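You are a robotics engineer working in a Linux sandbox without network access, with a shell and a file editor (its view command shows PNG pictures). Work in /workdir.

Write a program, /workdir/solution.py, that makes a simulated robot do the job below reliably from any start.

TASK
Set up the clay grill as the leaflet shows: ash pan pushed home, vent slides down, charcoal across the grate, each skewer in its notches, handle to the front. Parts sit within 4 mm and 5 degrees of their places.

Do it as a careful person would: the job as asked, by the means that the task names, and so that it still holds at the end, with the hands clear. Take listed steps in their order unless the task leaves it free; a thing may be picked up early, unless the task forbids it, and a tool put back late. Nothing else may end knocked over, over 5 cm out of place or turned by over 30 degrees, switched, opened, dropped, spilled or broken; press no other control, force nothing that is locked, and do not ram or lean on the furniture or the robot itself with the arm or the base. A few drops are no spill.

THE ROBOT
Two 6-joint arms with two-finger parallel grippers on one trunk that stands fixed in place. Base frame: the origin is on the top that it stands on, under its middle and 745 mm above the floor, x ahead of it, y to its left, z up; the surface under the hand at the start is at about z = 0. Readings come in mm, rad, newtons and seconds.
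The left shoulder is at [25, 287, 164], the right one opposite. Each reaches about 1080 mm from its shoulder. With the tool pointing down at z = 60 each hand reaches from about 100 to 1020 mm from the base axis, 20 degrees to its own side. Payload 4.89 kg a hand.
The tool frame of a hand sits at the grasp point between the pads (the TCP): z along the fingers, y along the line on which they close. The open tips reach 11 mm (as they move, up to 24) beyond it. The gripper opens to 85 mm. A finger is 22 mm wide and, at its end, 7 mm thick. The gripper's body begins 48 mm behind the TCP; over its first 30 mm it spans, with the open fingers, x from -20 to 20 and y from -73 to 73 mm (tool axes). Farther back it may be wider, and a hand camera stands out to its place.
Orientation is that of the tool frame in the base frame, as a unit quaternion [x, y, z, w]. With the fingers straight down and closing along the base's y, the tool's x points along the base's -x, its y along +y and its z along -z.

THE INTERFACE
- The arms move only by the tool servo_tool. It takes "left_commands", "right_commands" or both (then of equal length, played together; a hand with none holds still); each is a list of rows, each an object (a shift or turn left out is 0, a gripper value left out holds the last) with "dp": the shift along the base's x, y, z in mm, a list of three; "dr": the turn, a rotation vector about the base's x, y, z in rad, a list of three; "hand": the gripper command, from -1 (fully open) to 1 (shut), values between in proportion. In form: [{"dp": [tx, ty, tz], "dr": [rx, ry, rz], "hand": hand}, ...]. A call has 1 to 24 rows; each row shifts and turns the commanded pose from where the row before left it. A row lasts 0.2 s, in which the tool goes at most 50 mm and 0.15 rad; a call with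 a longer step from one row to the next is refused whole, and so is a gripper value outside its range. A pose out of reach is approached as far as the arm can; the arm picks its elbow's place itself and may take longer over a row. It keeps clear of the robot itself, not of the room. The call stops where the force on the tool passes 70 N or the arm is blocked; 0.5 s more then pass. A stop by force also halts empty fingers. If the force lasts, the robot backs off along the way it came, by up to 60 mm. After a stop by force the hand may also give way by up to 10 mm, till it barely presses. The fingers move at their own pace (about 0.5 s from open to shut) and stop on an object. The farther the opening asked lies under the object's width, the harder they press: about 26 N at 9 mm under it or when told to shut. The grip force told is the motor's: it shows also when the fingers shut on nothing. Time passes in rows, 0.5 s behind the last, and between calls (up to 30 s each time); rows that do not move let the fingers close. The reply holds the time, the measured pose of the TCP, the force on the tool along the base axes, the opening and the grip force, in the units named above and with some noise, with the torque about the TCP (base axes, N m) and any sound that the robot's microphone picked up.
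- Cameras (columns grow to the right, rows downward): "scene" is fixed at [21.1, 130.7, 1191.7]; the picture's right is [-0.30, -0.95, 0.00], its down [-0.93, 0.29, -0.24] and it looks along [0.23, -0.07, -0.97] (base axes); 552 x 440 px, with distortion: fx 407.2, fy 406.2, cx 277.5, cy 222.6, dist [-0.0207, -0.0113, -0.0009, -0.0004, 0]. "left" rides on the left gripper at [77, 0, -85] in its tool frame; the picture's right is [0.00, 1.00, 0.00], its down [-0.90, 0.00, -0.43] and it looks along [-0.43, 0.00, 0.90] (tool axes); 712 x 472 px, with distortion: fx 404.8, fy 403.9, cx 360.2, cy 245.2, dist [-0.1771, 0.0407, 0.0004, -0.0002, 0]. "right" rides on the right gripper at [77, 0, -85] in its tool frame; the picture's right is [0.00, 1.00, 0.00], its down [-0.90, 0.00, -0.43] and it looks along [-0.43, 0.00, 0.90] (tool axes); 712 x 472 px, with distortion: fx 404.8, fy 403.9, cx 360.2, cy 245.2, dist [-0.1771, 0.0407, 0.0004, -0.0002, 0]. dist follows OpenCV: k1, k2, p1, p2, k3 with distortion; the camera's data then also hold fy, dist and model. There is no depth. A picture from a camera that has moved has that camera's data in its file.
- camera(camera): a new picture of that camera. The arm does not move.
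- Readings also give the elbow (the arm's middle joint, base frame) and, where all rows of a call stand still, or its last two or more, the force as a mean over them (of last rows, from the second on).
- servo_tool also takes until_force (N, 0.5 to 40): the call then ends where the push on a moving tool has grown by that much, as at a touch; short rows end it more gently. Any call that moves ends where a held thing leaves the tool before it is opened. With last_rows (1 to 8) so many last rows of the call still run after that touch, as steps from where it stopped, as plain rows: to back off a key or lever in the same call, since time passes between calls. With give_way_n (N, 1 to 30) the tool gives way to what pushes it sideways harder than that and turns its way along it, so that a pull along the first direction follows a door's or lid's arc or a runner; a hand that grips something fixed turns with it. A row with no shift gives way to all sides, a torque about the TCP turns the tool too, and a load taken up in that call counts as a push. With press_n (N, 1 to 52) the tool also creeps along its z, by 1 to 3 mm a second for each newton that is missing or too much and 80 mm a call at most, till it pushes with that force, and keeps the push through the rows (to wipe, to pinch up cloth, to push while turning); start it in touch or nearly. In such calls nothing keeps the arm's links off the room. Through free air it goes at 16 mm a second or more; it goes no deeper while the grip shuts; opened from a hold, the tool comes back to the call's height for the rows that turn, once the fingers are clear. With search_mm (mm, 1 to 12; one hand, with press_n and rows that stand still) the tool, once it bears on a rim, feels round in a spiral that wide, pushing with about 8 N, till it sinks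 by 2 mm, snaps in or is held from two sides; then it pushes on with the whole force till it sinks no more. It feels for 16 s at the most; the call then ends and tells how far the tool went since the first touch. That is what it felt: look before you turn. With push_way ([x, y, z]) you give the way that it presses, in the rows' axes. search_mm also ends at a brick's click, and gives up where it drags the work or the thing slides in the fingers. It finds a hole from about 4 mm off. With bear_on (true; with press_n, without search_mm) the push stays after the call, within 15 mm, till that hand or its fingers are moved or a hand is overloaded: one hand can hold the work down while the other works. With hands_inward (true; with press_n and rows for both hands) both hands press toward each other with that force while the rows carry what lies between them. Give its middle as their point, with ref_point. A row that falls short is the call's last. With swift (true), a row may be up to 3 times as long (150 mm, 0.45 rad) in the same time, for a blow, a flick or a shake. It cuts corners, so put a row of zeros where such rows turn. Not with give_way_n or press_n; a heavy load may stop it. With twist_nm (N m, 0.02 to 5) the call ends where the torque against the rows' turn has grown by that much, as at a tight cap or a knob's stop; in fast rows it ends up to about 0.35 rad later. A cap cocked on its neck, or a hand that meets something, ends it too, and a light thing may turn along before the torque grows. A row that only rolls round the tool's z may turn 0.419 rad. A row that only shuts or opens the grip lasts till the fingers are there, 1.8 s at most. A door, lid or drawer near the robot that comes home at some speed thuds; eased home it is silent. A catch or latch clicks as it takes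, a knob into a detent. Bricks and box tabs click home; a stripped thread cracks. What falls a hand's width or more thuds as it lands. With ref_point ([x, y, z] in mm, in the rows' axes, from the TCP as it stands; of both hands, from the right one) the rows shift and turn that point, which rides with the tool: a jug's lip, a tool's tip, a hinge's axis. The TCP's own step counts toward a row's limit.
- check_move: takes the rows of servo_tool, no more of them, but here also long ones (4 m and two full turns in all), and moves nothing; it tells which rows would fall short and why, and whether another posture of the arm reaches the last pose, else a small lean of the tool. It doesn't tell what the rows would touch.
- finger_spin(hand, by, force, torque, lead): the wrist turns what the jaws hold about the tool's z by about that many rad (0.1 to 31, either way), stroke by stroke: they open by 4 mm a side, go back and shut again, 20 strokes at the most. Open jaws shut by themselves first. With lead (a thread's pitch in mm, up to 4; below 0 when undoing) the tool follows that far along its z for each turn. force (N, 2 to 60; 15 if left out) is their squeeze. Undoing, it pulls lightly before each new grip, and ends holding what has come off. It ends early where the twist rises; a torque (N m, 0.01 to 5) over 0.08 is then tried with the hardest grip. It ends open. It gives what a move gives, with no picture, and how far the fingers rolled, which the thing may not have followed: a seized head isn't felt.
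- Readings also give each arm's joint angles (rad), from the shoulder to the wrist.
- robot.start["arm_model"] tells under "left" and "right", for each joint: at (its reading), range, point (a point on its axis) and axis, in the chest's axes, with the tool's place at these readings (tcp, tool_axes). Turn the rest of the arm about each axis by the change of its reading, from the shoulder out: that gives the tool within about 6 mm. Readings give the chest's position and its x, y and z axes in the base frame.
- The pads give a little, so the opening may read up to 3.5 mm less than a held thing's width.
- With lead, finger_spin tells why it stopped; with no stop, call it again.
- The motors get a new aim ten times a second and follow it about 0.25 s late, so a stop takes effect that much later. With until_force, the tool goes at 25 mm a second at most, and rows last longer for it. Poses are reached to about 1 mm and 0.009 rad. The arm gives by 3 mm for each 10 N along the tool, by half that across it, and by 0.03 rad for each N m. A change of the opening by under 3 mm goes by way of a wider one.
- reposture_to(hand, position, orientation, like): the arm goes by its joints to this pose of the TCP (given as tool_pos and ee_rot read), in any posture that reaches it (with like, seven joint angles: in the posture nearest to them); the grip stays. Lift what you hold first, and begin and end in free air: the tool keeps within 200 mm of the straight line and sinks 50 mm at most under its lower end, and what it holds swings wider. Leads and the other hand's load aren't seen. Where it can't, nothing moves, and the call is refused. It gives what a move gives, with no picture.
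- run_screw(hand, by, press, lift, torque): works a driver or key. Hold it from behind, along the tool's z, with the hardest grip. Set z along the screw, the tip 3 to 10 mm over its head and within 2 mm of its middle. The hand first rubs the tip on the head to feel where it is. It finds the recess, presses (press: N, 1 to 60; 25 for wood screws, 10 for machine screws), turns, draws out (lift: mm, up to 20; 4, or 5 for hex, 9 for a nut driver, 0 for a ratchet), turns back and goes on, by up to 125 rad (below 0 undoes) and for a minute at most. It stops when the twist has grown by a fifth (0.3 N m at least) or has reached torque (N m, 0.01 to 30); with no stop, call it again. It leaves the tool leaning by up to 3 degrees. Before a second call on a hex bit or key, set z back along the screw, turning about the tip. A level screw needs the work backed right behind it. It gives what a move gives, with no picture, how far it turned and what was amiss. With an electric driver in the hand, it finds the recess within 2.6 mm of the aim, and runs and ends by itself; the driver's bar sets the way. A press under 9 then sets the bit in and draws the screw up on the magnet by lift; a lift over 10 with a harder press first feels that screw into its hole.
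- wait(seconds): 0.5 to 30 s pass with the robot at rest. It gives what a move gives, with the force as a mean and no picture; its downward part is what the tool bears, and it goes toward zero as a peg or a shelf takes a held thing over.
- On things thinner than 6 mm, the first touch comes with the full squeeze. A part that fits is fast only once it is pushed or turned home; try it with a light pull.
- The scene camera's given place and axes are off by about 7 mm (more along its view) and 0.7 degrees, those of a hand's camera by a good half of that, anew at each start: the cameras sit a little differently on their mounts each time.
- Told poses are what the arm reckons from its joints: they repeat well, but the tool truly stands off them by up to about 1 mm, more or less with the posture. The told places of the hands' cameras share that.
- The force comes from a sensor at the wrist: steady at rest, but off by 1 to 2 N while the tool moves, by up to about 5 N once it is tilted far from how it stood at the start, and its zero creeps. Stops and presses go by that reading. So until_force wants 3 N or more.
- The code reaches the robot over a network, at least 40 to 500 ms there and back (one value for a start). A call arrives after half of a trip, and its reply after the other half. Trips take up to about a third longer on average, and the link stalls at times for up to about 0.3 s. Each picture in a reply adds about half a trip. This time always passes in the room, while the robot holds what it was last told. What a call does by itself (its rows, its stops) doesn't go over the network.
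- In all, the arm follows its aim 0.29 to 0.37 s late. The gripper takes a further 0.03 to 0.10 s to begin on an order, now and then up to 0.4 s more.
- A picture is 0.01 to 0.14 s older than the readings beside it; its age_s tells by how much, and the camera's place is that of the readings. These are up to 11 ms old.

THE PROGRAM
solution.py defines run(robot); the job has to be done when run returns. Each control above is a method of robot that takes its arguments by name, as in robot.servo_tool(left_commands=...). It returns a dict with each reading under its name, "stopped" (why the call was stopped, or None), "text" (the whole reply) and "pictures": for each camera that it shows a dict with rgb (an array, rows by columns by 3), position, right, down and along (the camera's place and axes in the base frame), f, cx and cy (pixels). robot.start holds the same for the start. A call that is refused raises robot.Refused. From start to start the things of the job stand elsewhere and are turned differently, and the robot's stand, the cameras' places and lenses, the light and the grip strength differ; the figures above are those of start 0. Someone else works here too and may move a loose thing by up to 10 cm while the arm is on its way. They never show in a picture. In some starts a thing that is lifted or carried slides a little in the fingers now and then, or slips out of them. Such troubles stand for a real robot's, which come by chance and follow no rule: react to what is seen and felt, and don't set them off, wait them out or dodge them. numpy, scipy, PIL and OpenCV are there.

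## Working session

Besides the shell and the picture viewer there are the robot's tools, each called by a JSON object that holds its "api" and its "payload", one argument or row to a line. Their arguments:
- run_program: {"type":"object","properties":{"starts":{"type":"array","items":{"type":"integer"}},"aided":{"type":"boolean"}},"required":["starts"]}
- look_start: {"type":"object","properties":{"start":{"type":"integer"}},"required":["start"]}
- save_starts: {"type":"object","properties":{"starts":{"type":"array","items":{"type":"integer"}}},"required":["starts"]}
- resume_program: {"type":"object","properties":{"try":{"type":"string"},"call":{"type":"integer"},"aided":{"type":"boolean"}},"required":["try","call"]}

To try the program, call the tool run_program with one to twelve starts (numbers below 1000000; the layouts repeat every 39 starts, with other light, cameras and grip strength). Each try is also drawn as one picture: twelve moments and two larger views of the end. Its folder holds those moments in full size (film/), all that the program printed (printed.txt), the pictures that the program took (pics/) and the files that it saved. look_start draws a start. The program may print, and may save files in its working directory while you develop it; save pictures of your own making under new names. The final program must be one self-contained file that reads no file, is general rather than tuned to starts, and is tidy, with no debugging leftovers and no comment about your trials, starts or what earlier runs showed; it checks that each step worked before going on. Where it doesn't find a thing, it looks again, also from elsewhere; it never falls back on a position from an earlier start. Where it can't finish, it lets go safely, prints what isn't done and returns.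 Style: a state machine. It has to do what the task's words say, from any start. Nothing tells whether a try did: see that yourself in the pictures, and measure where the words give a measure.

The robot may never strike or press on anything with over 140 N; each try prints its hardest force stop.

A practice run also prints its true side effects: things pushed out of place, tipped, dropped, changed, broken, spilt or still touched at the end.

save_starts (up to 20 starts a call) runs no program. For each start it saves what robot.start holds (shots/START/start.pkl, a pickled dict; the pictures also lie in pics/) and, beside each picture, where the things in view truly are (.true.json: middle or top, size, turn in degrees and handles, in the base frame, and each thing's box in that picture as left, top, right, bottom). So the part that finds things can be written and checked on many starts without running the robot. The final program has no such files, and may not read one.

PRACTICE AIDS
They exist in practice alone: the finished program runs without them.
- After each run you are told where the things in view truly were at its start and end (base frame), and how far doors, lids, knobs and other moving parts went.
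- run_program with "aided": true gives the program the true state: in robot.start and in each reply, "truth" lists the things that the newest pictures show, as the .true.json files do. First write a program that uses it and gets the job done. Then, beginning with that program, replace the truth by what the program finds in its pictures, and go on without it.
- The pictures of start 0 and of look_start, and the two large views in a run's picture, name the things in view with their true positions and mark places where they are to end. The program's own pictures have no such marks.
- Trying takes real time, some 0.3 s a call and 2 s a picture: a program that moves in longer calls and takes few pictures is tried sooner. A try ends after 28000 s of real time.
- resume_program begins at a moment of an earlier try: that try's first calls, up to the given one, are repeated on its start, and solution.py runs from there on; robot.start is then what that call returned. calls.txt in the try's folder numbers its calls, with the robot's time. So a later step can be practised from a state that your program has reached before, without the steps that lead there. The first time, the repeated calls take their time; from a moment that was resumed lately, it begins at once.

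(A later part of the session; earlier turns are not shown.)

```bash
cd /workdir; cat dev/src/50_vision.py
```

```text
# ------------------------------------------------------------------------------------- seeing

CAMERA_MOUNT = shift(76.7, 0, -84.4) @ turn(Y, -math.asin(0.4302)) @ turn(Z, math.pi / 2)


class Placed:
    """A thing with its pose: in the base frame or, while a hand holds it, in the tool frame."""

    def __init__(self, shape, pose, held=False):
        self.shape, self.pose, self.held = shape, pose, held

    def solid(self):
        return self.shape.solid.at(self.pose)

    def balls(self):
        return moved_balls(self.pose, self.shape.balls)

    def sunk(self, solid):
        """How deep the thing and a solid reach into each other."""
        near, own = solid.near(self.balls(), 0), self.solid()
        points = np.r_[self.balls()[:, :3], own.poses[:, :3, 3]]
        return -min(near.distance(points).min(), own.distance(near.skin(11.0)).min(initial=0))

    def pivot(self):
        """The frame in which the pose is corrected."""
        return np.eye(4) if self.held else shift(*self.pose[:3, 3])

    def correct(self, step):
        self.pose = self.pivot() @ nudge(step) @ inverse(self.pivot()) @ self.pose


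class View:
    """A picture of a hand camera, with what of the robot stood in its way."""

    def __init__(self, picture, position, mount, gap, arms):
        self.rgb = cv2.GaussianBlur(picture["rgb"].astype(np.float32), (0, 0), 0.6)
        self.focus, self.centre = (picture["f"], picture["fy"]), (picture["cx"], picture["cy"])
        self.bend = picture["dist"][:4]
        axes = Rotation.from_matrix(np.c_[picture["right"], picture["down"], picture["along"]])
        self.tool = shift(*position)
        self.tool[:3, :3] = axes.as_matrix() @ CAMERA_MOUNT[:3, :3].T
        self.mount, self.gap = mount, gap
        self.fingers = (finger_pads(gap) + finger_mounts(gap)).at(self.tool)
        self.arms = arms
        self.colours = None
        streaks = cv2.blur(self.rgb.sum(2), (1, 5))[::3]
        self.grain = 1.5 * float(np.percentile(np.abs(streaks[:, 2:] - streaks[:, :-2]), 30)) + 0.1

    def camera(self):
        return self.tool @ self.mount.pose

    def eye(self):
        return self.camera()[:3, 3]

    def project(self, points):
        """The pixels of points, and which of them lie in the picture."""
        local = moved(inverse(self.camera()), points)
        x, y = local[:, :2].T / np.maximum(local[:, 2], 1.0)
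        k1, k2, p1, p2 = self.bend
        square = x * x + y * y
        scale = 1 + k1 * square + k2 * square ** 2
        bent = np.c_[x * scale + 2 * p1 * x * y + p2 * (square + 2 * x * x),
                     y * scale + 2 * p2 * x * y + p1 * (square + 2 * y * y)]
        pixels = bent * self.focus + self.centre
        size = np.array(self.rgb.shape[1::-1])
        return pixels, (local[:, 2] > 20) & (pixels > 3).all(1) & (pixels < size - 4).all(1)

    def hidden(self, points, solid):
        return (self.fingers.grown(1.5) + self.arms + solid).crossed(self.eye(), points)

    def colour_map(self):
        """Brightness, redness and greenness of each pixel against the table's wood."""
        if self.colours is None:
            level = np.log(self.rgb + 0.04 * np.percentile(self.rgb, 75))
            colours = level @ np.float32([[1 / 3, 1, -0.5], [1 / 3, 0, 1], [1 / 3, -1, -0.5]])
            some = colours[:300:3, ::3].reshape(-1, 3)
            warm = (some[:, 1] > 0.33) & (np.abs(some[:, 2]) < 0.2)
            self.colours = colours - np.median(some[warm] if warm.any() else some, axis=0)
        return self.colours


def sample(image, pixels):
    pixels = pixels.astype(np.float32)
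    return cv2.remap(image, pixels[..., 0], pixels[..., 1], cv2.INTER_LINEAR,
                     borderMode=cv2.BORDER_REPLICATE)


def tinted(colours, tint):
    """How far colours are of a tint, from 0 to 1."""
    low, high = np.array(TINTS[tint]).T
    off = np.maximum(low - colours, colours - high) / TINT_BLUR
    return (1 - off.max(-1)).clip(0, 1).astype(np.float32)


class Chart:
    """The pictures laid onto a level plane, each spot from the camera most nearly above it."""

    def __init__(self, views, area, height, cell, solid):
        (x0, x1), (y0, y1) = area
        self.cell = cell
        self.spots = np.dstack(np.meshgrid(np.arange(x0, x1, cell), np.arange(y0, y1, cell), [height]))
        size, thin = self.spots.shape[:2], max(1, round(7 / cell))
        coarse = self.spots[::thin, ::thin]
        self.colours, best = np.zeros((*size, 3), np.float32), np.zeros(size)
        for view in views:
            rays = coarse - view.eye()
            merit = -rays[..., 2] / np.linalg.norm(rays, axis=2) ** 2
            merit *= view.project(coarse.reshape(-1, 3))[1].reshape(merit.shape)
            merit[merit > 0] *= ~view.hidden(coarse[merit > 0], solid)
            merit = cv2.erode(merit, np.ones((2, 2)), anchor=(0, 0))
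            merit = merit.repeat(thin, 0).repeat(thin, 1)[:size[0], :size[1]]
            better = merit > best
            pixels = np.zeros((*size, 2))
            pixels[better] = view.project(self.spots[better])[0]
            self.colours[better] = sample(view.colour_map(), pixels)[better]
            best[better] = merit[better]
        self.seen = best > 0

    def share(self, tint):
        return np.where(self.seen, tinted(self.colours, tint), np.float32(0.25))

    def matches(self, look, symmetry, count):
        """The best places for a look, as pairs of score and pose."""
        reach = max(np.linalg.norm(np.array(solid.edges())[..., :2], axis=2).max() for *_, solid in look)
        ticks = np.arange(-math.ceil(reach / self.cell + 7), math.ceil(reach / self.cell + 8)) * self.cell
        plane = np.dstack(np.meshgrid(ticks, ticks, [0.0]))
        stencils = []
        for tint, weight, solid in look:
            flat = Solid(solid.poses, solid.halves + 999 * Z)
            distance = flat.distance(plane.reshape(-1, 3)).reshape(plane.shape[:2])
            inside = (0.5 - distance / self.cell).clip(0, 1)
            stencil = inside / inside.sum()
            if tint != "wood":
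                around = (distance > 1.5 * self.cell) & (distance < 6 * self.cell)
                stencil -= around / around.sum()
            stencils.append((self.share(tint), (weight * stencil).astype(np.float32)))
        steps = math.ceil(2 * math.pi / symmetry * reach / (2.2 * self.cell))
        best, yaws = np.full(self.seen.shape, -1, np.float32), np.zeros(self.seen.shape)
        middle = (len(ticks) // 2,) * 2
        for yaw in np.arange(steps) * 2 * math.pi / symmetry / steps:
            spin = cv2.getRotationMatrix2D(middle, -yaw / DEG, 1)
            score = sum(cv2.filter2D(share, -1, cv2.warpAffine(stencil, spin, stencil.shape))
                        for share, stencil in stencils)
            yaws[score > best] = yaw
            best = np.maximum(best, score)
        found = []
        for _ in range(count):
            row, column = np.unravel_index(best.argmax(), best.shape)
            found.append((float(best[row, column]), standing(*self.spots[row, column, :2], yaws[row, column])))
            cv2.circle(best, (int(column), int(row)), round(24 / self.cell), -1, -1)
        return found


class Trace:
    """How strong the picture's edges are across each edge mark of a thing, within a reach."""

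    STEP = 0.5

    def __init__(self, view, thing, solid, spread, reach):
        parent = view.tool if thing.held else np.eye(4)
        pose, eye = parent @ thing.pose, view.eye()
        rows = thing.shape.edges_seen(moved(inverse(pose), eye))
        points, ways = moved(pose, rows[:, :3]), rows[:, 3:6] @ pose[:3, :3].T
        pixels, keep = view.project(points)
        if thing.shape is not PADS:
            keep[keep] = ~view.hidden(points[keep], solid)
        rows, points, ways, pixels = rows[keep], points[keep], ways[keep], pixels[keep]
        along = view.project(points + ways)[0] - pixels
        self.weights = rows[:, 7] * (np.linalg.norm(along, axis=1) * rows[:, 6] / 4).clip(0, 1)
        along = unit(along)
        across = along[:, ::-1] * (-1, 1)
        pull = np.stack([((view.project(points + 0.1 * axis)[0] - pixels) * across).sum(1) / 0.1
                         for axis in (X, Y, Z)], axis=1)
        self.slopes = {}
        for item, frame, sign in ((thing, parent @ thing.pivot(), 1), (view.mount, view.tool @ view.mount.pivot(), -1)):
            moments = np.cross(points - frame[:3, 3], pull)
            self.slopes[item] = sign * np.c_[pull @ frame[:3, :3], moments @ frame[:3, :3]]
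        swing = np.linalg.norm(self.slopes[thing] * spread, axis=1).max(initial=0)
        self.reach = math.ceil(min(reach + 2.2 * swing, 90))
        self.pixels, self.across, self.vagueness = pixels, across, 1 + np.abs(rows[:, 8:9]) / 8
        if len(points):
            self.measure(view, along)

    def measure(self, view, along):
        """An edge counts as far as it stands out of the grain, and a mark as far as it lies in the light."""
        offsets = np.arange(-self.reach - 1.5, self.reach + 1.6, self.STEP)
        line = self.pixels[:, None] + offsets[:, None] * self.across[:, None]
        profile = sum(sample(view.rgb, line + step * along[:, None]) for step in np.linspace(-4.5, 4.5, 7)) / 7
        change = profile[:, 4:] - profile[:, :-4]
        level = uniform_filter1d(profile, 25, axis=1)[:, 2:-2] + 10
        shading = (change * unit(level)).sum(2)
        contrast = np.sqrt(shading ** 2 + 9 * ((change ** 2).sum(2) - shading ** 2).clip(0))
        before, middle, after = contrast[:, :-2], contrast[:, 1:-1], contrast[:, 2:]
        peak = (middle > before) & (middle >= after)
        fine = 0.5 * (before - after) / np.minimum(before - 2 * middle + after, -1e-6)
        self.places = offsets[3:-3] + self.STEP * fine * peak
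        faint = np.hypot(0.08 * np.linalg.norm(level[:, 1:-1], axis=2), 2.5 * view.grain)
        self.strength = peak * middle ** 4 / (middle ** 4 + faint ** 4)
        light = profile[:, np.abs(offsets) < 4].mean(2).max(1)
        self.light = light ** 2 / (light ** 2 + (10 * view.grain) ** 2)

    def scores(self, offsets, blur):
        """The edge strength met by each column of offsets."""
        width = 2 * round(blur / self.STEP) + 1
        table = uniform_filter1d(maximum_filter1d(self.strength, width, axis=1), width, axis=1)
        table[:, [0, -1]] = table.mean(1, keepdims=True)
        columns = ((offsets + self.reach) / self.STEP + 0.5).astype(int).clip(0, table.shape[1] - 1)
        return self.weights @ np.take_along_axis(table, columns, axis=1)

    def nearest(self, offsets, width):
        """For each mark, the way to the likeliest edge and how far it can be trusted.

        Shading makes the outline of a round thing vaguer than an edge.
        """
        misses = self.places - offsets[:, None]
        trust = self.strength * np.exp(-0.5 * (misses / width / self.vagueness) ** 2)
        best = trust.argmax(1)[:, None]
        return (np.take_along_axis(table, best, axis=1)[:, 0] for table in (misses, trust))


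def traces(views, thing, solid, spread=0.0, reach=5.0):
    found = [Trace(view, thing, solid, spread, reach) for view in views]
    return [trace for trace in found if trace.weights.sum() > 0.5]


def rough_fit(views, thing, solid, spread):
    """Moves a thing to where most of its edges are met, by a narrowing random search."""
    found = traces(views, thing, solid, spread)
    if not found:
        return
    random = np.random.default_rng(0)
    total = sum(trace.weights.sum() for trace in found)
    swing = max(trace.reach for trace in found) - 5
    best, scale = np.zeros((1, 6)), 1.1
    while True:
        steps = np.r_[best, best[random.integers(len(best), size=900)] + scale * random.normal(size=(900, 6))]
        steps *= spread > 0
        blur = max(0.7, 0.11 * scale * swing)
        score = sum(trace.scores(trace.slopes[thing] @ (steps * spread).T, blur) for trace in found)
        best = steps[np.argsort(0.004 * (steps ** 2).sum(1) - score / total)[:25]]
        if scale * swing < 1.5:
            break
        scale *= 0.45
    thing.correct(best[0] * spread)


def fine_fit(sights, spreads, widths=(1.6, 1.0)):
    """Adjusts poses and camera mounts, each within its spread, till the edges match."""
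    items = list(spreads)
    spread = np.concatenate([spreads[item] for item in items])
    done = np.zeros(len(spread))
    for width in widths:
        found = [trace for sight in sights for trace in traces(*sight, reach=2 + 2 * width)]
        slopes = [np.hstack([trace.slopes.get(item, np.zeros((len(trace.weights), 6))) for item in items])
                  * spread for trace in found]
        step = np.zeros(len(spread))
        for _ in range(5):
            stiffness, push = np.eye(len(spread)), -(done + step)
            for trace, slope in zip(found, slopes):
                misses, trust = trace.nearest(slope @ step, width)
                weighted = slope.T * trust * trace.weights
                stiffness, push = stiffness + weighted @ slope, push + weighted @ misses
            step += np.linalg.solve(stiffness, push)
        done += step
        for item, part in zip(items, (step * spread).reshape(-1, 6)):
            item.correct(part)


SURE = 0.7


class Support(namedtuple("Support", "share seen")):
    """The share of a thing's edge marks that the pictures bear out, and how many of them are in view."""

    def balance(self):
        """The marks that are borne out less those that are not."""
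        return self.seen * (2 * self.share - 1)


def support(views, thing, solid):
    """Marks that run one way can't show a shift along it, so the way that is least borne out counts most."""
    met, shown = np.zeros((2, 3, 3))
    for trace in traces(views, thing, solid):
        _, trust = trace.nearest(np.zeros(len(trace.weights)), 1.3)
        ways, trust = unit(trace.slopes[thing][:, :3]), (trust / 0.6).clip(0, 1)
        weights = trace.weights * trace.light
        met += ways.T * weights * trust @ ways
        shown += ways.T * weights @ ways
    share = met.trace() / (shown.trace() + 3)
    weakest = eigh(met + 2 * share * np.eye(3), shown + 2 * np.eye(3), eigvals_only=True)[0]
    return Support(0.3 * share + 0.7 * weakest, shown.trace())


def spread_of(sideways, spin, rise=0.0, tilt=0.0):
    return np.array([sideways, sideways, rise, tilt * DEG, tilt * DEG, spin * DEG])


def locate(views, thing, solid, spread):
    """Fits one thing to the pictures and returns its support."""
    rough_fit(views, thing, solid, spread)
    fine_fit([(views, thing, solid)], {thing: spread})
    return support(views, thing, solid)


def make_pads():
    tip, inner = tip_reach(FULL_GAP), FULL_GAP / 2
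    lines = [((11, side * y, tip - 34), (11, side * y, tip - 5)) for side in (-1, 1) for y in (inner, inner + 7)]
    lines += [((-7, side * inner, tip), (7, side * inner, tip)) for side in (-1, 1)]
    lines += [((-11, side * inner, tip - 30), (-11, side * inner, tip - 5)) for side in (-1, 1)]
    return Shape("finger pads", finger_pads(FULL_GAP), None, lines, outline=0, spacing=1.5)


PADS = make_pads()


def best_fit(views, thing, solid, spread, starts):
    """Fits a thing from each of some poses, keeps the best fit and returns its support."""
    fits = []
    for thing.pose in starts:
        fits.append((locate(views, thing, solid, spread), thing.pose))
    best, thing.pose = max(fits, key=lambda fit: fit[0].balance())
    return best


def refit(views, thing, solid, near, far, starts):
    """Fits a thing near where it is believed to be, unless a wider fit from other starts is clearly better."""
    first = locate(views, thing, solid, near)
    if first.share > 0.92 or not starts:
        return first
    rival = Placed(thing.shape, thing.pose, thing.held)
    second = best_fit(views, rival, solid, far, starts)
    if second.share < first.share + 0.1 or second.balance() < first.balance() + 0.14 * max(first.seen, second.seen):
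        return first
    thing.pose = rival.pose
    return second


def calibrate_by_pads(views):
    """Corrects the place of a camera on its hand by where it shows the open fingers."""
    pads, spread = Placed(PADS, np.eye(4), held=True), spread_of(2.5, 0, 4)
    best_fit(views[:2], pads, Solid(), spread, [shift(x, y) for x in range(-10, 11, 5) for y in range(-10, 11, 5)])
    best_fit(views, pads, Solid(), spread, [shift(*pads.pose[:2, 3], z) for z in range(-18, 19, 4)])
    views[0].mount.correct(np.r_[-pads.pose[:3, 3], 0, 0, 0])


def calibrate_by_grill(views, grill):
    """Corrects a camera's mount and the grill's pose together, and returns the grill's support."""
    pads = Placed(PADS, np.eye(4), held=True)
    rough_fit(views, grill, Solid(), spread_of(4, 2))
    spreads = {grill: spread_of(5, 2, 0.3), views[0].mount: spread_of(3, 0.5, 3, 0.5)}
    for widths in ((7, 7, 5, 4), (2.5, 1.6, 1, 1)):
        fine_fit([(views, grill, Solid()), (views[-1:], pads, Solid())], spreads, widths)
    return min(support([view], grill, Solid()).share for view in views[-2:])


def likely_places(views, shape, area, solid, count, level=0.0, least=0.45):
    """Where in an area and on a level the pictures have the look of a shape, as pairs of score and pose."""
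    height, cell, patches = shape.look
    symmetry = 2 if shape in SKEWERS else len(shape.turns)
    found = Chart(views, area, level + height, cell, solid).matches(patches, symmetry, count)
    flips = (0, math.pi) if shape in SKEWERS else (0,)
    return [(score, pose @ turn(Z, flip)) for score, pose in found if score > least for flip in flips]


def find_standing(views, shape, area, solid, count, ground):
    """Up to so many things of a shape that stand in an area beside a solid, the surest first."""
    cell = shape.look[1]
    spread = spread_of(1.3 * cell, 40 * cell / shape.radius + 0.5)
    found = []
    for score, pose in likely_places(views, shape, area, solid, count + 3):
        thing = Placed(shape, pose @ shift(z=ground(pose) + shape.height))
        share = locate(views, thing, solid, spread).share
        if share > SURE:
            found.append((score + 2 * share, thing))
    things = []
    for _, thing in sorted(found, key=lambda pair: -pair[0]):
        if thing.sunk(solid) < 3:
            things.append(thing)
            solid += thing.solid()
    return things[:count]


def settled(shape, pose, bed):
    """The pose in which a thing comes to rest when it is let down level onto a solid."""
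    level = standing(*pose[:2, 3], yaw_of(pose))
    points = moved(level, shape.skin[:, :3])
    needs = bed.heights(points) - points[:, 2]
    plane = np.c_[np.ones(len(points)), points[:, :2] - pose[:2, 3]]
    rise, *slope = linprog(plane.mean(0), -plane, -needs, bounds=[(0, None), (-0.6, 0.6), (-0.6, 0.6)]).x
    return shift(*pose[:2, 3], rise) @ turn(np.arctan([slope[1], -slope[0], 0]), 1) @ turn(Z, yaw_of(pose))


def front_shown(views, pose):
    """Whether the grill's side toward -y of a pose bears the red seal; None where none shows it."""
    seal = moved(pose, [SEAL + (x, 0, z) for x in (-3, 0, 3) for z in (-3, 0, 3)])
    shares = []
    for view in views:
        pixels, inside = view.project(seal)
        facing = unit(view.eye() - seal[4]) @ -pose[:3, 1]
        if facing > 0.22 and inside.all() and not view.hidden(seal, Solid()).any():
            shares.append(tinted(sample(view.colour_map(), pixels[None]), "red").mean())
    return bool(max(shares) > 0.4) if shares else None


def station(eye, target, heading):
    """The tool pose with the camera at an eye, looking at a target, its fingers on one side."""
    along = unit(np.subtract(target, eye))
    right = unit(np.cross([math.cos(heading), math.sin(heading), 0], along))
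    camera = shift(*eye)
    camera[:3, :3] = np.c_[right, np.cross(along, right), along]
    return camera @ inverse(CAMERA_MOUNT)
```

```bash
cd /workdir; cat dev/src/60_workshop.py dev/src/62_plan.py
```

```text
# ------------------------------------------------------------------------------- the workshop

TABLE, MAST = box(1500, 1500, (-60, -3)), box(46, 46, (0, 175)) + box(18, 18, (0, 1200))
PARKS = [np.array([swing, -0.4, 1.6, 1.2, math.pi / 2, 0]) for swing in (-0.6, -1.1, -0.1, 0.3)]


class Workshop:
    """The table with what is known to stand on it, and the two hands, of which one works at a time."""

    def __init__(self, robot):
        self.robot = robot
        self.hands = [Hand(robot, name) for name in ("left", "right")]
        self.things, self.seated = [], {}
        self.grill, self.leaflet = None, None
        self.extent = np.zeros((0, 2))
        self.unknown = box((330, 1500), 1500, (0, 280)) + box((200, 330), 1500, (0, 70))

    def other(self, hand):
        return self.hands[hand is self.hands[0]]

    def all(self, *shapes):
        return [thing for thing in self.things if thing.shape in shapes]

    def loose(self, *shapes):
        """The things of some shapes, or of all, that are neither the grill nor seated in it."""
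        return [thing for thing in (self.all(*shapes) if shapes else self.things)
                if thing is not self.grill and thing not in self.seated.values()]

    def unseat(self, thing):
        self.seated = {name: other for name, other in self.seated.items() if other is not thing}

    def remove(self, thing):
        self.unseat(thing)
        self.things.remove(thing)

    def solid(self, *without):
        """The things that stand in the room, as far as they can hide others."""
        return union(thing.solid() for thing in self.things if thing.shape is not DISH and thing not in without)

    def bed(self, *without):
        """All on which a part may come to lie."""
        return self.solid(self.leaflet, *without) + union(dish.solid() for dish in self.all(DISH))

    def room(self, *without):
        """All that a hand must not meet."""
        return TABLE + MAST + self.unknown + self.solid(*without) + union(dish.solid() for dish in self.all(DISH))

    def fence(self):
        """Bars the table to the left and right of the known things, and the room's corner behind it."""
        points = np.vstack([self.extent] + [thing.balls()[:, :2] for thing in self.things])
        self.extent = np.array([points.min(0), points.max(0)])
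        right, left = self.extent[:, 1] + (-130, 100)
        back = self.leaflet.balls()[:, 0].max() - 30
        self.unknown = (box((330, 1500), (left, 1500), (0, 280)) + box((200, 330), (left, 1500), (0, 70))
                        + box((330, 1500), (-1500, right), (0, 100)) + box((200, 330), (-1500, right), (0, 70))
                        + box((back, 1500), (-1500, self.grill.pose[1, 3] - 420), (0, 1500)))

    def base(self, goal):
        """The frame in which a goal is given: the table's, the grill's, or that of the part which bears it."""
        if not goal.name:
            return np.eye(4)
        pose, yaw = self.seated.get(goal.on, self.grill).pose, yaw_of(self.grill.pose)
        return standing(*pose[:2, 3], yaw + wrapped(2 * (yaw_of(pose) - yaw)) / 2)

    def covered(self, goal):
        """Whether a goal lies under the rim frame, where less of it shows and the frame's play blurs its place."""
        return "rim frame" in self.seated and goal.place[2, 3] < 100

    def in_slot(self, thing):
        return thing.shape in (PAN, SLIDE) and self.grill.solid().gap(thing.balls()) < -2

    def follow_grill(self, views, spread, cover=Solid(), far=0):
        """Fits the grill anew by its rim or the frame on it, and with it all that is seated in it.

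        It is sought as far as given from its old place. Its height is fitted too, for the arms differ a little,
        but is not kept. Returns the support of the fit.
        """
        crown = self.seated.get("rim frame", self.grill)
        copy = Placed(crown.shape, crown.pose)
        ticks = range(-far, far + 1, 35)
        starts = [shift(x, y) @ crown.pose for x in ticks for y in ticks if far]
        near, wide = spread_of(spread, spread / 2, 0.7), spread_of(10, 7, 0.7)
        fit = refit(views, copy, self.solid(crown) + cover, near, wide, starts)
        if fit.share > SURE:
            change = shift(z=crown.pose[2, 3] - copy.pose[2, 3]) @ copy.pose @ inverse(crown.pose)
            for thing in (self.grill, *self.seated.values()):
                thing.pose = change @ thing.pose
        return fit

    def ground(self, pose):
        """The height of what lies under a place: the dish's floor or the table."""
        point = np.array([[*pose[:2, 3], 2.0]])
        return 5.0 * any(dish.solid().distance(point)[0] < 0 for dish in self.all(DISH))

    def space(self, hand, other_joints=None):
        other = self.other(hand)
        other_balls = other.balls(other.joints if other_joints is None else other_joints)
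        load = hand.load.balls() if hand.load else None
        return Space(hand.arm, self.room(), other_balls, [min(hand.gap, FULL_GAP)], load)

    def travel(self, hand, pose):
        """Takes a hand to a pose past the other arm as it stands. Returns whether there was a way."""
        space = self.space(hand)
        legs = space.route(hand.aim, pose) if space.clearance(pose) >= 1 else None
        for leg in legs or ():
            hand.move(leg)
        return legs is not None

    def parks(self, hand, poses=()):
        """The joint angles at which a hand can wait while the other is at some poses, the best first."""
        for joints in PARKS:
            if Space(self.other(hand).arm, Solid(), hand.balls(joints), [FULL_GAP]).least(poses, 2) >= 2:
                yield joints

    def park(self, hand, joints):
        return hand.is_at(joints) or self.travel(hand, hand.arm.tool(joints))

    def retire(self, hand):
        return any(self.park(hand, joints) for joints in PARKS[:2])

    def reach(self, hand, pose, then=()):
        """Takes a hand to a pose, with the other arm clear of it and of the poses to follow.

        Returns whether there was a way.
        """
        other = self.other(hand)
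        for joints in sorted(self.parks(other, [pose, *then]), key=other.is_at, reverse=True):
            if self.space(hand, joints).clearance(pose) < 1:
                continue
            parked = self.park(other, joints) or self.retire(hand) and self.park(other, joints)
            if parked and self.travel(hand, pose):
                return True
        return False

    def look(self, hand):
        picture = self.robot.camera(camera=hand.name)["pictures"][hand.name]
        arms = union(each.arm.solid(each.joints) for each in self.hands) + MAST
        return View(picture, hand.pose[:3, 3], hand.mount, hand.gap, arms)

    def look_from(self, hand, poses):
        """A view from the first of some tool poses that a hand can reach, as a list of one or none."""
        for pose in poses:
            if self.space(hand, PARKS[1]).clearance(pose) > MARGIN and self.reach(hand, pose):
                return [self.look(hand)]
        return []

    def look_down(self, hand, x, y, height):
        """A view of the table from above a spot or, near the arm's column, from a little farther out."""
        spot = np.array([x, y, 0.0])
        out = unit(spot - hand.arm.base * (1, 1, 0))
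        return self.look_from(hand, [station(spot + height * Z + far * out, spot, heading)
                                     for heading in (0, 0.8, -0.8) for far in (0, 50, 100, 150)])

    def look_at(self, hand, target, offset):
        """A view of a target from an offset, with the hand turned as little as may be."""
        now = math.atan2(-hand.aim[1, 0], -hand.aim[0, 0])
        headings = sorted(np.arange(8) * math.pi / 4, key=lambda way: abs(wrapped(way - now)))
        return self.look_from(hand, [station(target + scale * np.asarray(offset), target, heading)
                                     for scale in (1, 1.3) for heading in headings])

    def look_near(self, target, offsets):
        """Such views by whichever hand can take them, the one that is nearer first."""
        views = []
        for offset in offsets:
            first, second = sorted(self.hands, key=lambda hand: math.dist(hand.pose[:3, 3], target))
            views += self.look_at(first, target, offset) or self.look_at(second, target, offset)
        return views

    def look_into(self, goal, ways):
        """Views of a goal's place, from the side that shows it best and turned from there by some angles."""
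        offsets = [(self.grill.pose @ turn(Z, way))[:3, :3] @ goal.seen_from for way in ways]
        return self.look_near((self.base(goal) @ goal.place)[:3, 3], offsets)


# ------------------------------------------------------------------------------ grips and goals

Grip = namedtuple("Grip", "tool width opening cost")
Goal = namedtuple("Goal", "name shape place entries seen_from push short on", defaults=(None, 5.0, 3.5, None))
Plan = namedtuple("Plan", "cost thing hand grip goal poses")
STANDOFF, LIFT = 70.0, 22.0
SIDESTEPS = [(0, 0)] + [far * turn(Z, way * math.pi / 4)[:2, 0] for far in (12, 28) for way in range(8)]


def grips_at(shape, tip, yaw, pitches, width, best=0, cost=0.0, roll=0, spare=(22, 10)):
    """Grips whose lowest finger corner is at a point; the pitch turns them about the closing line.

    With yaw 0 they close along y, the camera on the side of -x, and a pitch above 0 leans the
    hand toward +x. A grip costs more the less the camera sees of the part in it.
    """
    grips = []
    for pitch, extra in itertools.product(pitches, spare):
        lean, opening = pitch * DEG, min(width + extra, FULL_GAP)
        corner = 4 + 7 * (math.cos(lean) + abs(math.sin(lean)))
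        tool = (shift(*tip) @ turn(Z, yaw * DEG) @ turn(X, roll * DEG) @ shift(z=corner) @ turn(Y, lean)
                @ DOWN @ shift(z=11 - tip_reach(width)))
        if shape.solid.gap(moved_balls(tool, hand_balls(opening))) > 1.5:
            price = cost + abs(pitch - best) / 10 + 2 * (extra != spare[0])
            grips += [Grip(spin @ tool, width, opening, price) for spin in shape.turns]
    return grips


def slide_grips():
    """Grips on the tab, by which the slide can go in, and on the plate, by which it can be set elsewhere."""
    grips = []
    for z, cost in ((8, 0), (19, 2)):
        grips += grips_at(SLIDE, (7, 0, z), 0, (-15, -8, 0, 7, 13, 20, 30, 35), 10, 12, cost, spare=(18, 10))
        grips += grips_at(SLIDE, (7, 0, z), 180, (-30, -20, -10, 0, 8, 15), 10, -15, cost + 3, spare=(18, 10))
    for y, yaw in itertools.product((-18, 18), (-90, 90)):
        grips += grips_at(SLIDE, (-13.5, y, 22), yaw, (-20, 0, 20), 3, cost=6, spare=(14,))
    return grips


def skewer_grips(shape):
    """Grips across two pieces of the food, which is soft; the thin stick can only be taken with the full squeeze."""
    depths = (4 - shape.height, 0), (-5, 1), (-2.5, 4)
    return [grip for y, yaw, (z, cost) in itertools.product((-13, 13), (-90, 90), depths)
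            for grip in grips_at(shape, (0, y, z), yaw, (-45, -30, -15, 0, 15, 30, 45), 2 * shape.height,
                                 cost=cost + 2 * (y * yaw < 0), spare=(16, 9))]


GRIPS = {
    PAN: grips_at(PAN, (0, -62, 3), -90, (-10, 0, 10, 18, 22, 26, 30, 35, 40), 7.6, best=30)
    + grips_at(PAN, (0, -62, 3), 90, (-30, -22, -15, -8, 0, 10), 7.6, best=-20, cost=3),
    SLIDE: slide_grips(),
    GRATE: grips_at(GRATE, (0, 0, 8), 90, (-50, -40, -30, -20, -10, 0, 10, 20, 30, 40, 50), 70, spare=(15,)),
    LOG: grips_at(LOG, (0, 0, -7.5), 90, (-20, -10, 0, 10, 20, 30), 41)
    + grips_at(LOG, (0, 0, -13), 90, (-45, -30, -15, 0, 15, 30, 45), 41)
    + grips_at(LOG, (0, 0, -3.5), 90, (0,), 41, cost=12, spare=(22, 6))
    + [grip for roll in (-30, 30)
       for grip in grips_at(LOG, (0, 0, -1), 90, (-20, 0, 20), 35.6, cost=3, roll=roll, spare=(10,))],
    FRAME: [grip for side in (-1, 1)
            for grip in grips_at(FRAME, (-24 * side, -60.5, 3.5), 90 - 90 * side, (0,), 22)],
    BAR: [grip for x, cost in ((-22, 0), (22, 1), (-44, 3), (44, 4))
          for grip in grips_at(BAR, (x, 0, 2.5), 0, (-20, 0, 12, 24, 34), 12, 5, cost, spare=(18, 10))],
    **{shape: skewer_grips(shape) for shape in SKEWERS},
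}


# The shut fingers beside the leaflet's left or right edge, half way up.
PUSH_GAP = 10.0
PUSHES = {side: grips_at(LEAFLET, (side * (223.5 + PUSH_GAP), -1, 125), 90, (-15, 0, -30), 0, spare=(0,))
          for side in (-1, 1)}


def from_above(height):
    return [[shift(z=height), shift()]]


def slide_goal(name, side):
    entries = [[shift(8 * side, 0, 54), shift(z=46), shift()]]
    return Goal(name, SLIDE, standing(140.5 * side, 0, (1 - side) * math.pi / 2, 30), entries, (120 * side, 0, 200))


def log_goal(name, side):
    """An outer log is let down tipped a little about its inner edge, which keeps the knuckles off the rim."""
    edge = shift(55.7 * side, 0, 64)
    tipped = edge @ turn(Y, -3.5 * DEG * side) @ inverse(edge)
    return Goal(name, LOG, shift(66 * side, 0, 81.8), [[shift(z=70) @ tipped, tipped]], (-66 * side or 70, 0, 200),
                short=8)


def pan_entry(side):
    """The slot is hardly wider than the pan: one corner goes in first and rests on its wall, then the other."""
    corner = (72, -8, 5), (72, 7, 5), (77, 7, 5), (77, 8, 0)
    return [*(standing(side * x, depth - 67.5, side * yaw * DEG, 5) @ shift(-75 * side, -47.3)
              for x, depth, yaw in corner), shift(0, -95, 5), shift(0, -25, 2), shift(z=1.5)]


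# The leaflet's steps in order. Places are in the grill's frame: x to the right from its front, y back.
GOALS = [
    Goal("ash pan", PAN, shift(0, -24.7, 26), [pan_entry(-1), pan_entry(1)], (0, -120, 200), push=6),
    slide_goal("right vent slide", 1),
    slide_goal("left vent slide", -1),
    Goal("grate", GRATE, shift(z=58), from_above(74), (60, 25, 220)),
    log_goal("left log", -1),
    log_goal("right log", 1),
    log_goal("middle log", 0),
    Goal("rim frame", FRAME, shift(z=103), from_above(30), (70, 90, 220), short=10.3),
    *(Goal(name + " bar", BAR, shift(0, y, 119), from_above(28), (0, -2 * y, 200), short=5.5, on="rim frame")
      for name, y in (("back", 55), ("front", -55))),
    *(Goal(shape.name, shape, shift(x, 0, 130), from_above(30), (-1.6 * x or 100, 0, 190), push=3.5, short=5)
      for shape, x in zip(SKEWERS, (-66, 0, 66))),
]

# Where nothing loose may stand while a part goes in, in the grill's frame.
LANES = {PAN: box(92, (-250, -68), (22, 130)), SLIDE: doubled(box((125, 178), 40, (24, 130)))}


def entry_poses(goal, base):
    """The part's poses from the first point of its entry to its place."""
    return [base @ step @ goal.place for step in goal.entries[0]]


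def fits(gap, grip):
    """Whether the fingers' gap is that of a grip on its thing."""
    return max(grip.width - 3.5, 1) < gap < grip.width + 2


def release_gap(grip):
    return min(grip.width + 5, FULL_GAP)


def backed(tool, distance=STANDOFF):
    return tool @ shift(z=-distance)


def lift_off(arm, solid, thing, grip):
    """The tool poses on which a thing comes clear: straight up or, under an overhang, aside first; or None."""
    tool, skin = thing.pose @ grip.tool, moved_balls(thing.pose, thing.shape.skin)
    space = Space(arm, solid, None, [grip.width], moved_balls(inverse(tool), skin))
    best, most = None, -2.5
    for x, y in SIDESTEPS:
        rise = next((z for z in np.arange(LIFT, 120, 10) if solid.gap(moved_balls(shift(x, y, z), skin)) > 8), LIFT)
        way = [step @ tool for step in (shift(z=4), shift(x, y, 4), shift(x, y, rise))]
        room = space.least(stepwise(way, 4), most)
        if room > most + 0.5:
            best, most = way, room
        if most > 2:
            break
    return best


def pick_room(arm, solid, thing, grip):
    """The free room of a grip on a thing, and the tool poses that belong to it."""
    tool = thing.pose @ grip.tool
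    poses = [tool, backed(tool, 15), backed(tool, 40), shift(z=LIFT) @ tool, backed(tool)]
    room = Space(arm, solid, None, (grip.width, grip.opening)).least(poses[:4])
    if room > 0:
        room = min(room, Space(arm, solid + thing.solid(), None, (FULL_GAP,)).clearance(poses[4]))
    return room, poses


def place_room(arm, solid, loose, grip, goal, base):
    """The free room for a grip on the way into a goal; the part itself only minds loose things."""
    parts = entry_poses(goal, base)
    parts[-1] = shift(z=goal.short - 1 if goal.name and goal.short > 5 else 0) @ parts[-1]
    way = stepwise(parts, 35)[::-1]
    poses = [part @ grip.tool for part in way] + [backed(parts[-1] @ grip.tool)]
    room = Space(arm, solid, None, (grip.width, release_gap(grip))).least(poses, -3.0)
    return min(room, *(loose.gap(moved_balls(part, goal.shape.balls)) for part in way)), poses


def crowding(room):
    """The cost of having little room."""
    return 12 / (1 + room)


class Planner:
    """Chooses the part, the hand and the grip for a goal, or a move that makes it possible."""

    def __init__(self, shop):
        self.shop = shop
        self.failures = Counter()

    def shun(self, plan):
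        """Makes a grip that has failed dearer."""
        self.failures[plan.hand, id(plan.grip)] += 1

    def grips(self, shape):
        """Each hand with each grip on a shape, and what that costs in itself."""
        return [(grip.cost + 3 * self.failures[hand, id(grip)], hand, grip)
                for hand, grip in itertools.product(self.shop.hands, GRIPS[shape])]

    def bother(self, hand, poses):
        """The cost of keeping the other arm clear while a hand goes through some poses; None where it can't be."""
        joints = next(self.shop.parks(self.shop.other(hand), [poses[0], *poses[-2:]]), None)
        return None if joints is None else 4 * (joints[0] > PARKS[0][0])

    def takes(self, thing, grips, *without):
        """Those of some grips by which a thing can be taken where it stands, with their poses."""
        solid = self.shop.room(thing, *without)
        for cost, hand, grip in grips:
            room, poses = pick_room(hand.arm, solid, thing, grip)
            if room > 1.5 and (bother := self.bother(hand, poses)) is not None:
                blind = solid.crossed(moved(poses[2], CAMERA_MOUNT[:3, 3]), poses[0][None, :3, 3])[0]
                yield cost + crowding(room) + bother + 3 * blind, hand, grip, poses

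    def puts(self, thing, hand, grip, goal, *without):
        """The ways in which a grip can bring a thing to a goal: cost, turned goal and poses."""
        shop = self.shop
        solid, base = shop.room(thing, *without), shop.base(goal)
        loose = MAST + union(other.solid() for other in shop.loose() if other not in (thing, *without))
        for spin, entry in itertools.product(thing.shape.turns, goal.entries):
            turned = goal._replace(place=goal.place @ spin, entries=[entry])
            room, poses = place_room(hand.arm, solid, loose, grip, turned, base)
            if room > 0.5 and (bother := self.bother(hand, poses)) is not None:
                yield crowding(room) + bother, turned, poses

    def plans(self, thing, takes, goal):
        for cost, hand, grip, first in takes:
            for more, turned, second in self.puts(thing, hand, grip, goal):
                swing = np.abs(hand.arm.solve(first[0]) - hand.arm.solve(second[0])).max()
                yield Plan(cost + more + swing / 4, thing, hand, grip, turned, first)

    def cheapest(self, plans):
        """The cheapest plan for which there is a way to carry the thing."""
        for plan in sorted(plans, key=lambda plan: plan.cost)[:12]:
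            arm, solid = plan.hand.arm, self.shop.room(plan.thing)
            load = moved_balls(inverse(plan.grip.tool), plan.thing.shape.balls)
            hover = entry_poses(plan.goal, self.shop.base(plan.goal))[0] @ plan.grip.tool
            if self.shop.in_slot(plan.thing):
                return plan
            lift = lift_off(arm, solid, plan.thing, plan.grip)
            if lift and Space(arm, solid, None, [plan.grip.width], load).route(lift[-1], hover):
                return plan
        return None

    def direct(self, things, goal):
        return self.cheapest(plan for thing in things
                             for plan in self.plans(thing, self.takes(thing, self.grips(thing.shape)), goal))

    def spots(self, thing, near):
        """Goals on free places of the table, the nearest first."""
        shop, shape = self.shop, thing.shape
        lanes = union(lane for part, lane in LANES.items() if part is not shape and shop.loose(part))
        taken = (shop.solid(thing) + union(dish.solid() for dish in shop.all(DISH)) + MAST + shop.unknown
                 + lanes.at(shop.grill.pose))
        (x0, y0), (x1, y1) = (200, shop.extent[0, 1]), shop.extent[1] - (60, 0)
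        points = itertools.product(np.arange(x0, x1, 40), np.arange(y0, y1, 40))
        for x, y in sorted(points, key=lambda point: math.dist(point, near[:2])):
            for yaw in np.arange(0, 360 // len(shape.turns), 30) * DEG:
                pose = standing(x, y, yaw, shape.height)
                balls = moved_balls(pose, shape.balls)
                inside = ((balls[:, :2] > (x0, y0)) & (balls[:, :2] < (x1, y1))).all()
                if inside and taken.gap(balls) > 20:
                    yield Goal(None, shape, pose, from_above(25), short=10)

    def detour(self, thing, takes, goal=None):
        """A plan that sets a thing down where it is out of the way, or from where it can go to a goal."""
        takes = sorted(takes, key=lambda take: take[0])
        seating = sorted((cost + more, hand.name, id(grip), hand, grip)
                         for cost, hand, grip in (self.grips(thing.shape) if goal else ())
                         for more, *_ in self.puts(thing, hand, grip, goal))
        seating = [(cost, hand, grip) for cost, _, _, hand, grip in seating]
        if not takes or goal and not seating:
            return None
        found = []
        for spot in self.spots(thing, thing.pose[:3, 3]):
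            later = next(self.takes(Placed(thing.shape, spot.place), seating or self.grips(thing.shape), thing), None)
            plan = later and next(self.plans(thing, takes, spot), None)
            if plan:
                found.append(plan._replace(cost=plan.cost + later[0]))
            if len(found) == 25:
                break
        return self.cheapest(found)

    def blockers(self, thing, goal):
        """The loose things without which a thing could be taken and brought to its goal."""
        shop, grips = self.shop, self.grips(thing.shape)
        others = [other for other in shop.loose() if other is not thing and other.shape in GRIPS]
        places = thing.pose[:3, 3], entry_poses(goal, shop.grill.pose)[0][:3, 3]
        others.sort(key=lambda other: min(math.dist(other.pose[:3, 3], place) for place in places))

        def works(without):
            return any(self.takes(thing, grips, *without)) and any(
                any(self.puts(thing, hand, grip, goal, *without)) for _, hand, grip in grips)

        if not works(others):
            return []
        for other in others[::-1]:
            if works([each for each in others if each is not other]):
                others.remove(other)
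        return others

    def push_needed(self):
        """The side from which the leaflet has to be pushed to leave the ash pan's lane, and how far."""
        grill, leaflet = self.shop.grill, self.shop.leaflet
        side = math.copysign(1, moved(inverse(leaflet.pose), grill.pose[:3, 3])[0])
        lane = LANES[PAN].at(inverse(leaflet.pose) @ grill.pose)
        return side, next((far for far in range(0, 60, 3)
                           if lane.gap(moved_balls(shift(-side * far), LEAFLET.balls)) > 0), 60)

    def next_move(self, goal):
        """The plan that brings a goal nearer: straight in, by way of a new grip, or after clearing the way."""
        things = self.shop.loose(goal.shape)
        places = [(self.shop.grill.pose @ each.place)[:2, 3] for each in GOALS if each.shape is goal.shape]
        things = [thing for thing in things
                  if any(math.dist(thing.pose[:2, 3], place) < 70 for place in places)] or things
        plan = self.direct(things, goal)
        for thing in things:
            plan = plan or self.detour(thing, self.takes(thing, self.grips(thing.shape)), goal)
        for thing in things:
            for other in () if plan else self.blockers(thing, goal):
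                plan = plan or self.detour(other, self.takes(other, self.grips(other.shape)))
        return plan

    def set_down(self, plan):
        """A plan that brings the thing in the hand to a free place on the table."""
        hand, thing = plan.hand, plan.thing
        grip = plan.grip._replace(tool=inverse(hand.load.pose))
        for spot in self.spots(thing, hand.pose[:3, 3]):
            for _, goal, poses in self.puts(thing, hand, grip, spot):
                if self.shop.space(hand, PARKS[1]).route(hand.aim, poses[-2]):
                    return plan._replace(goal=goal)
        return None
```

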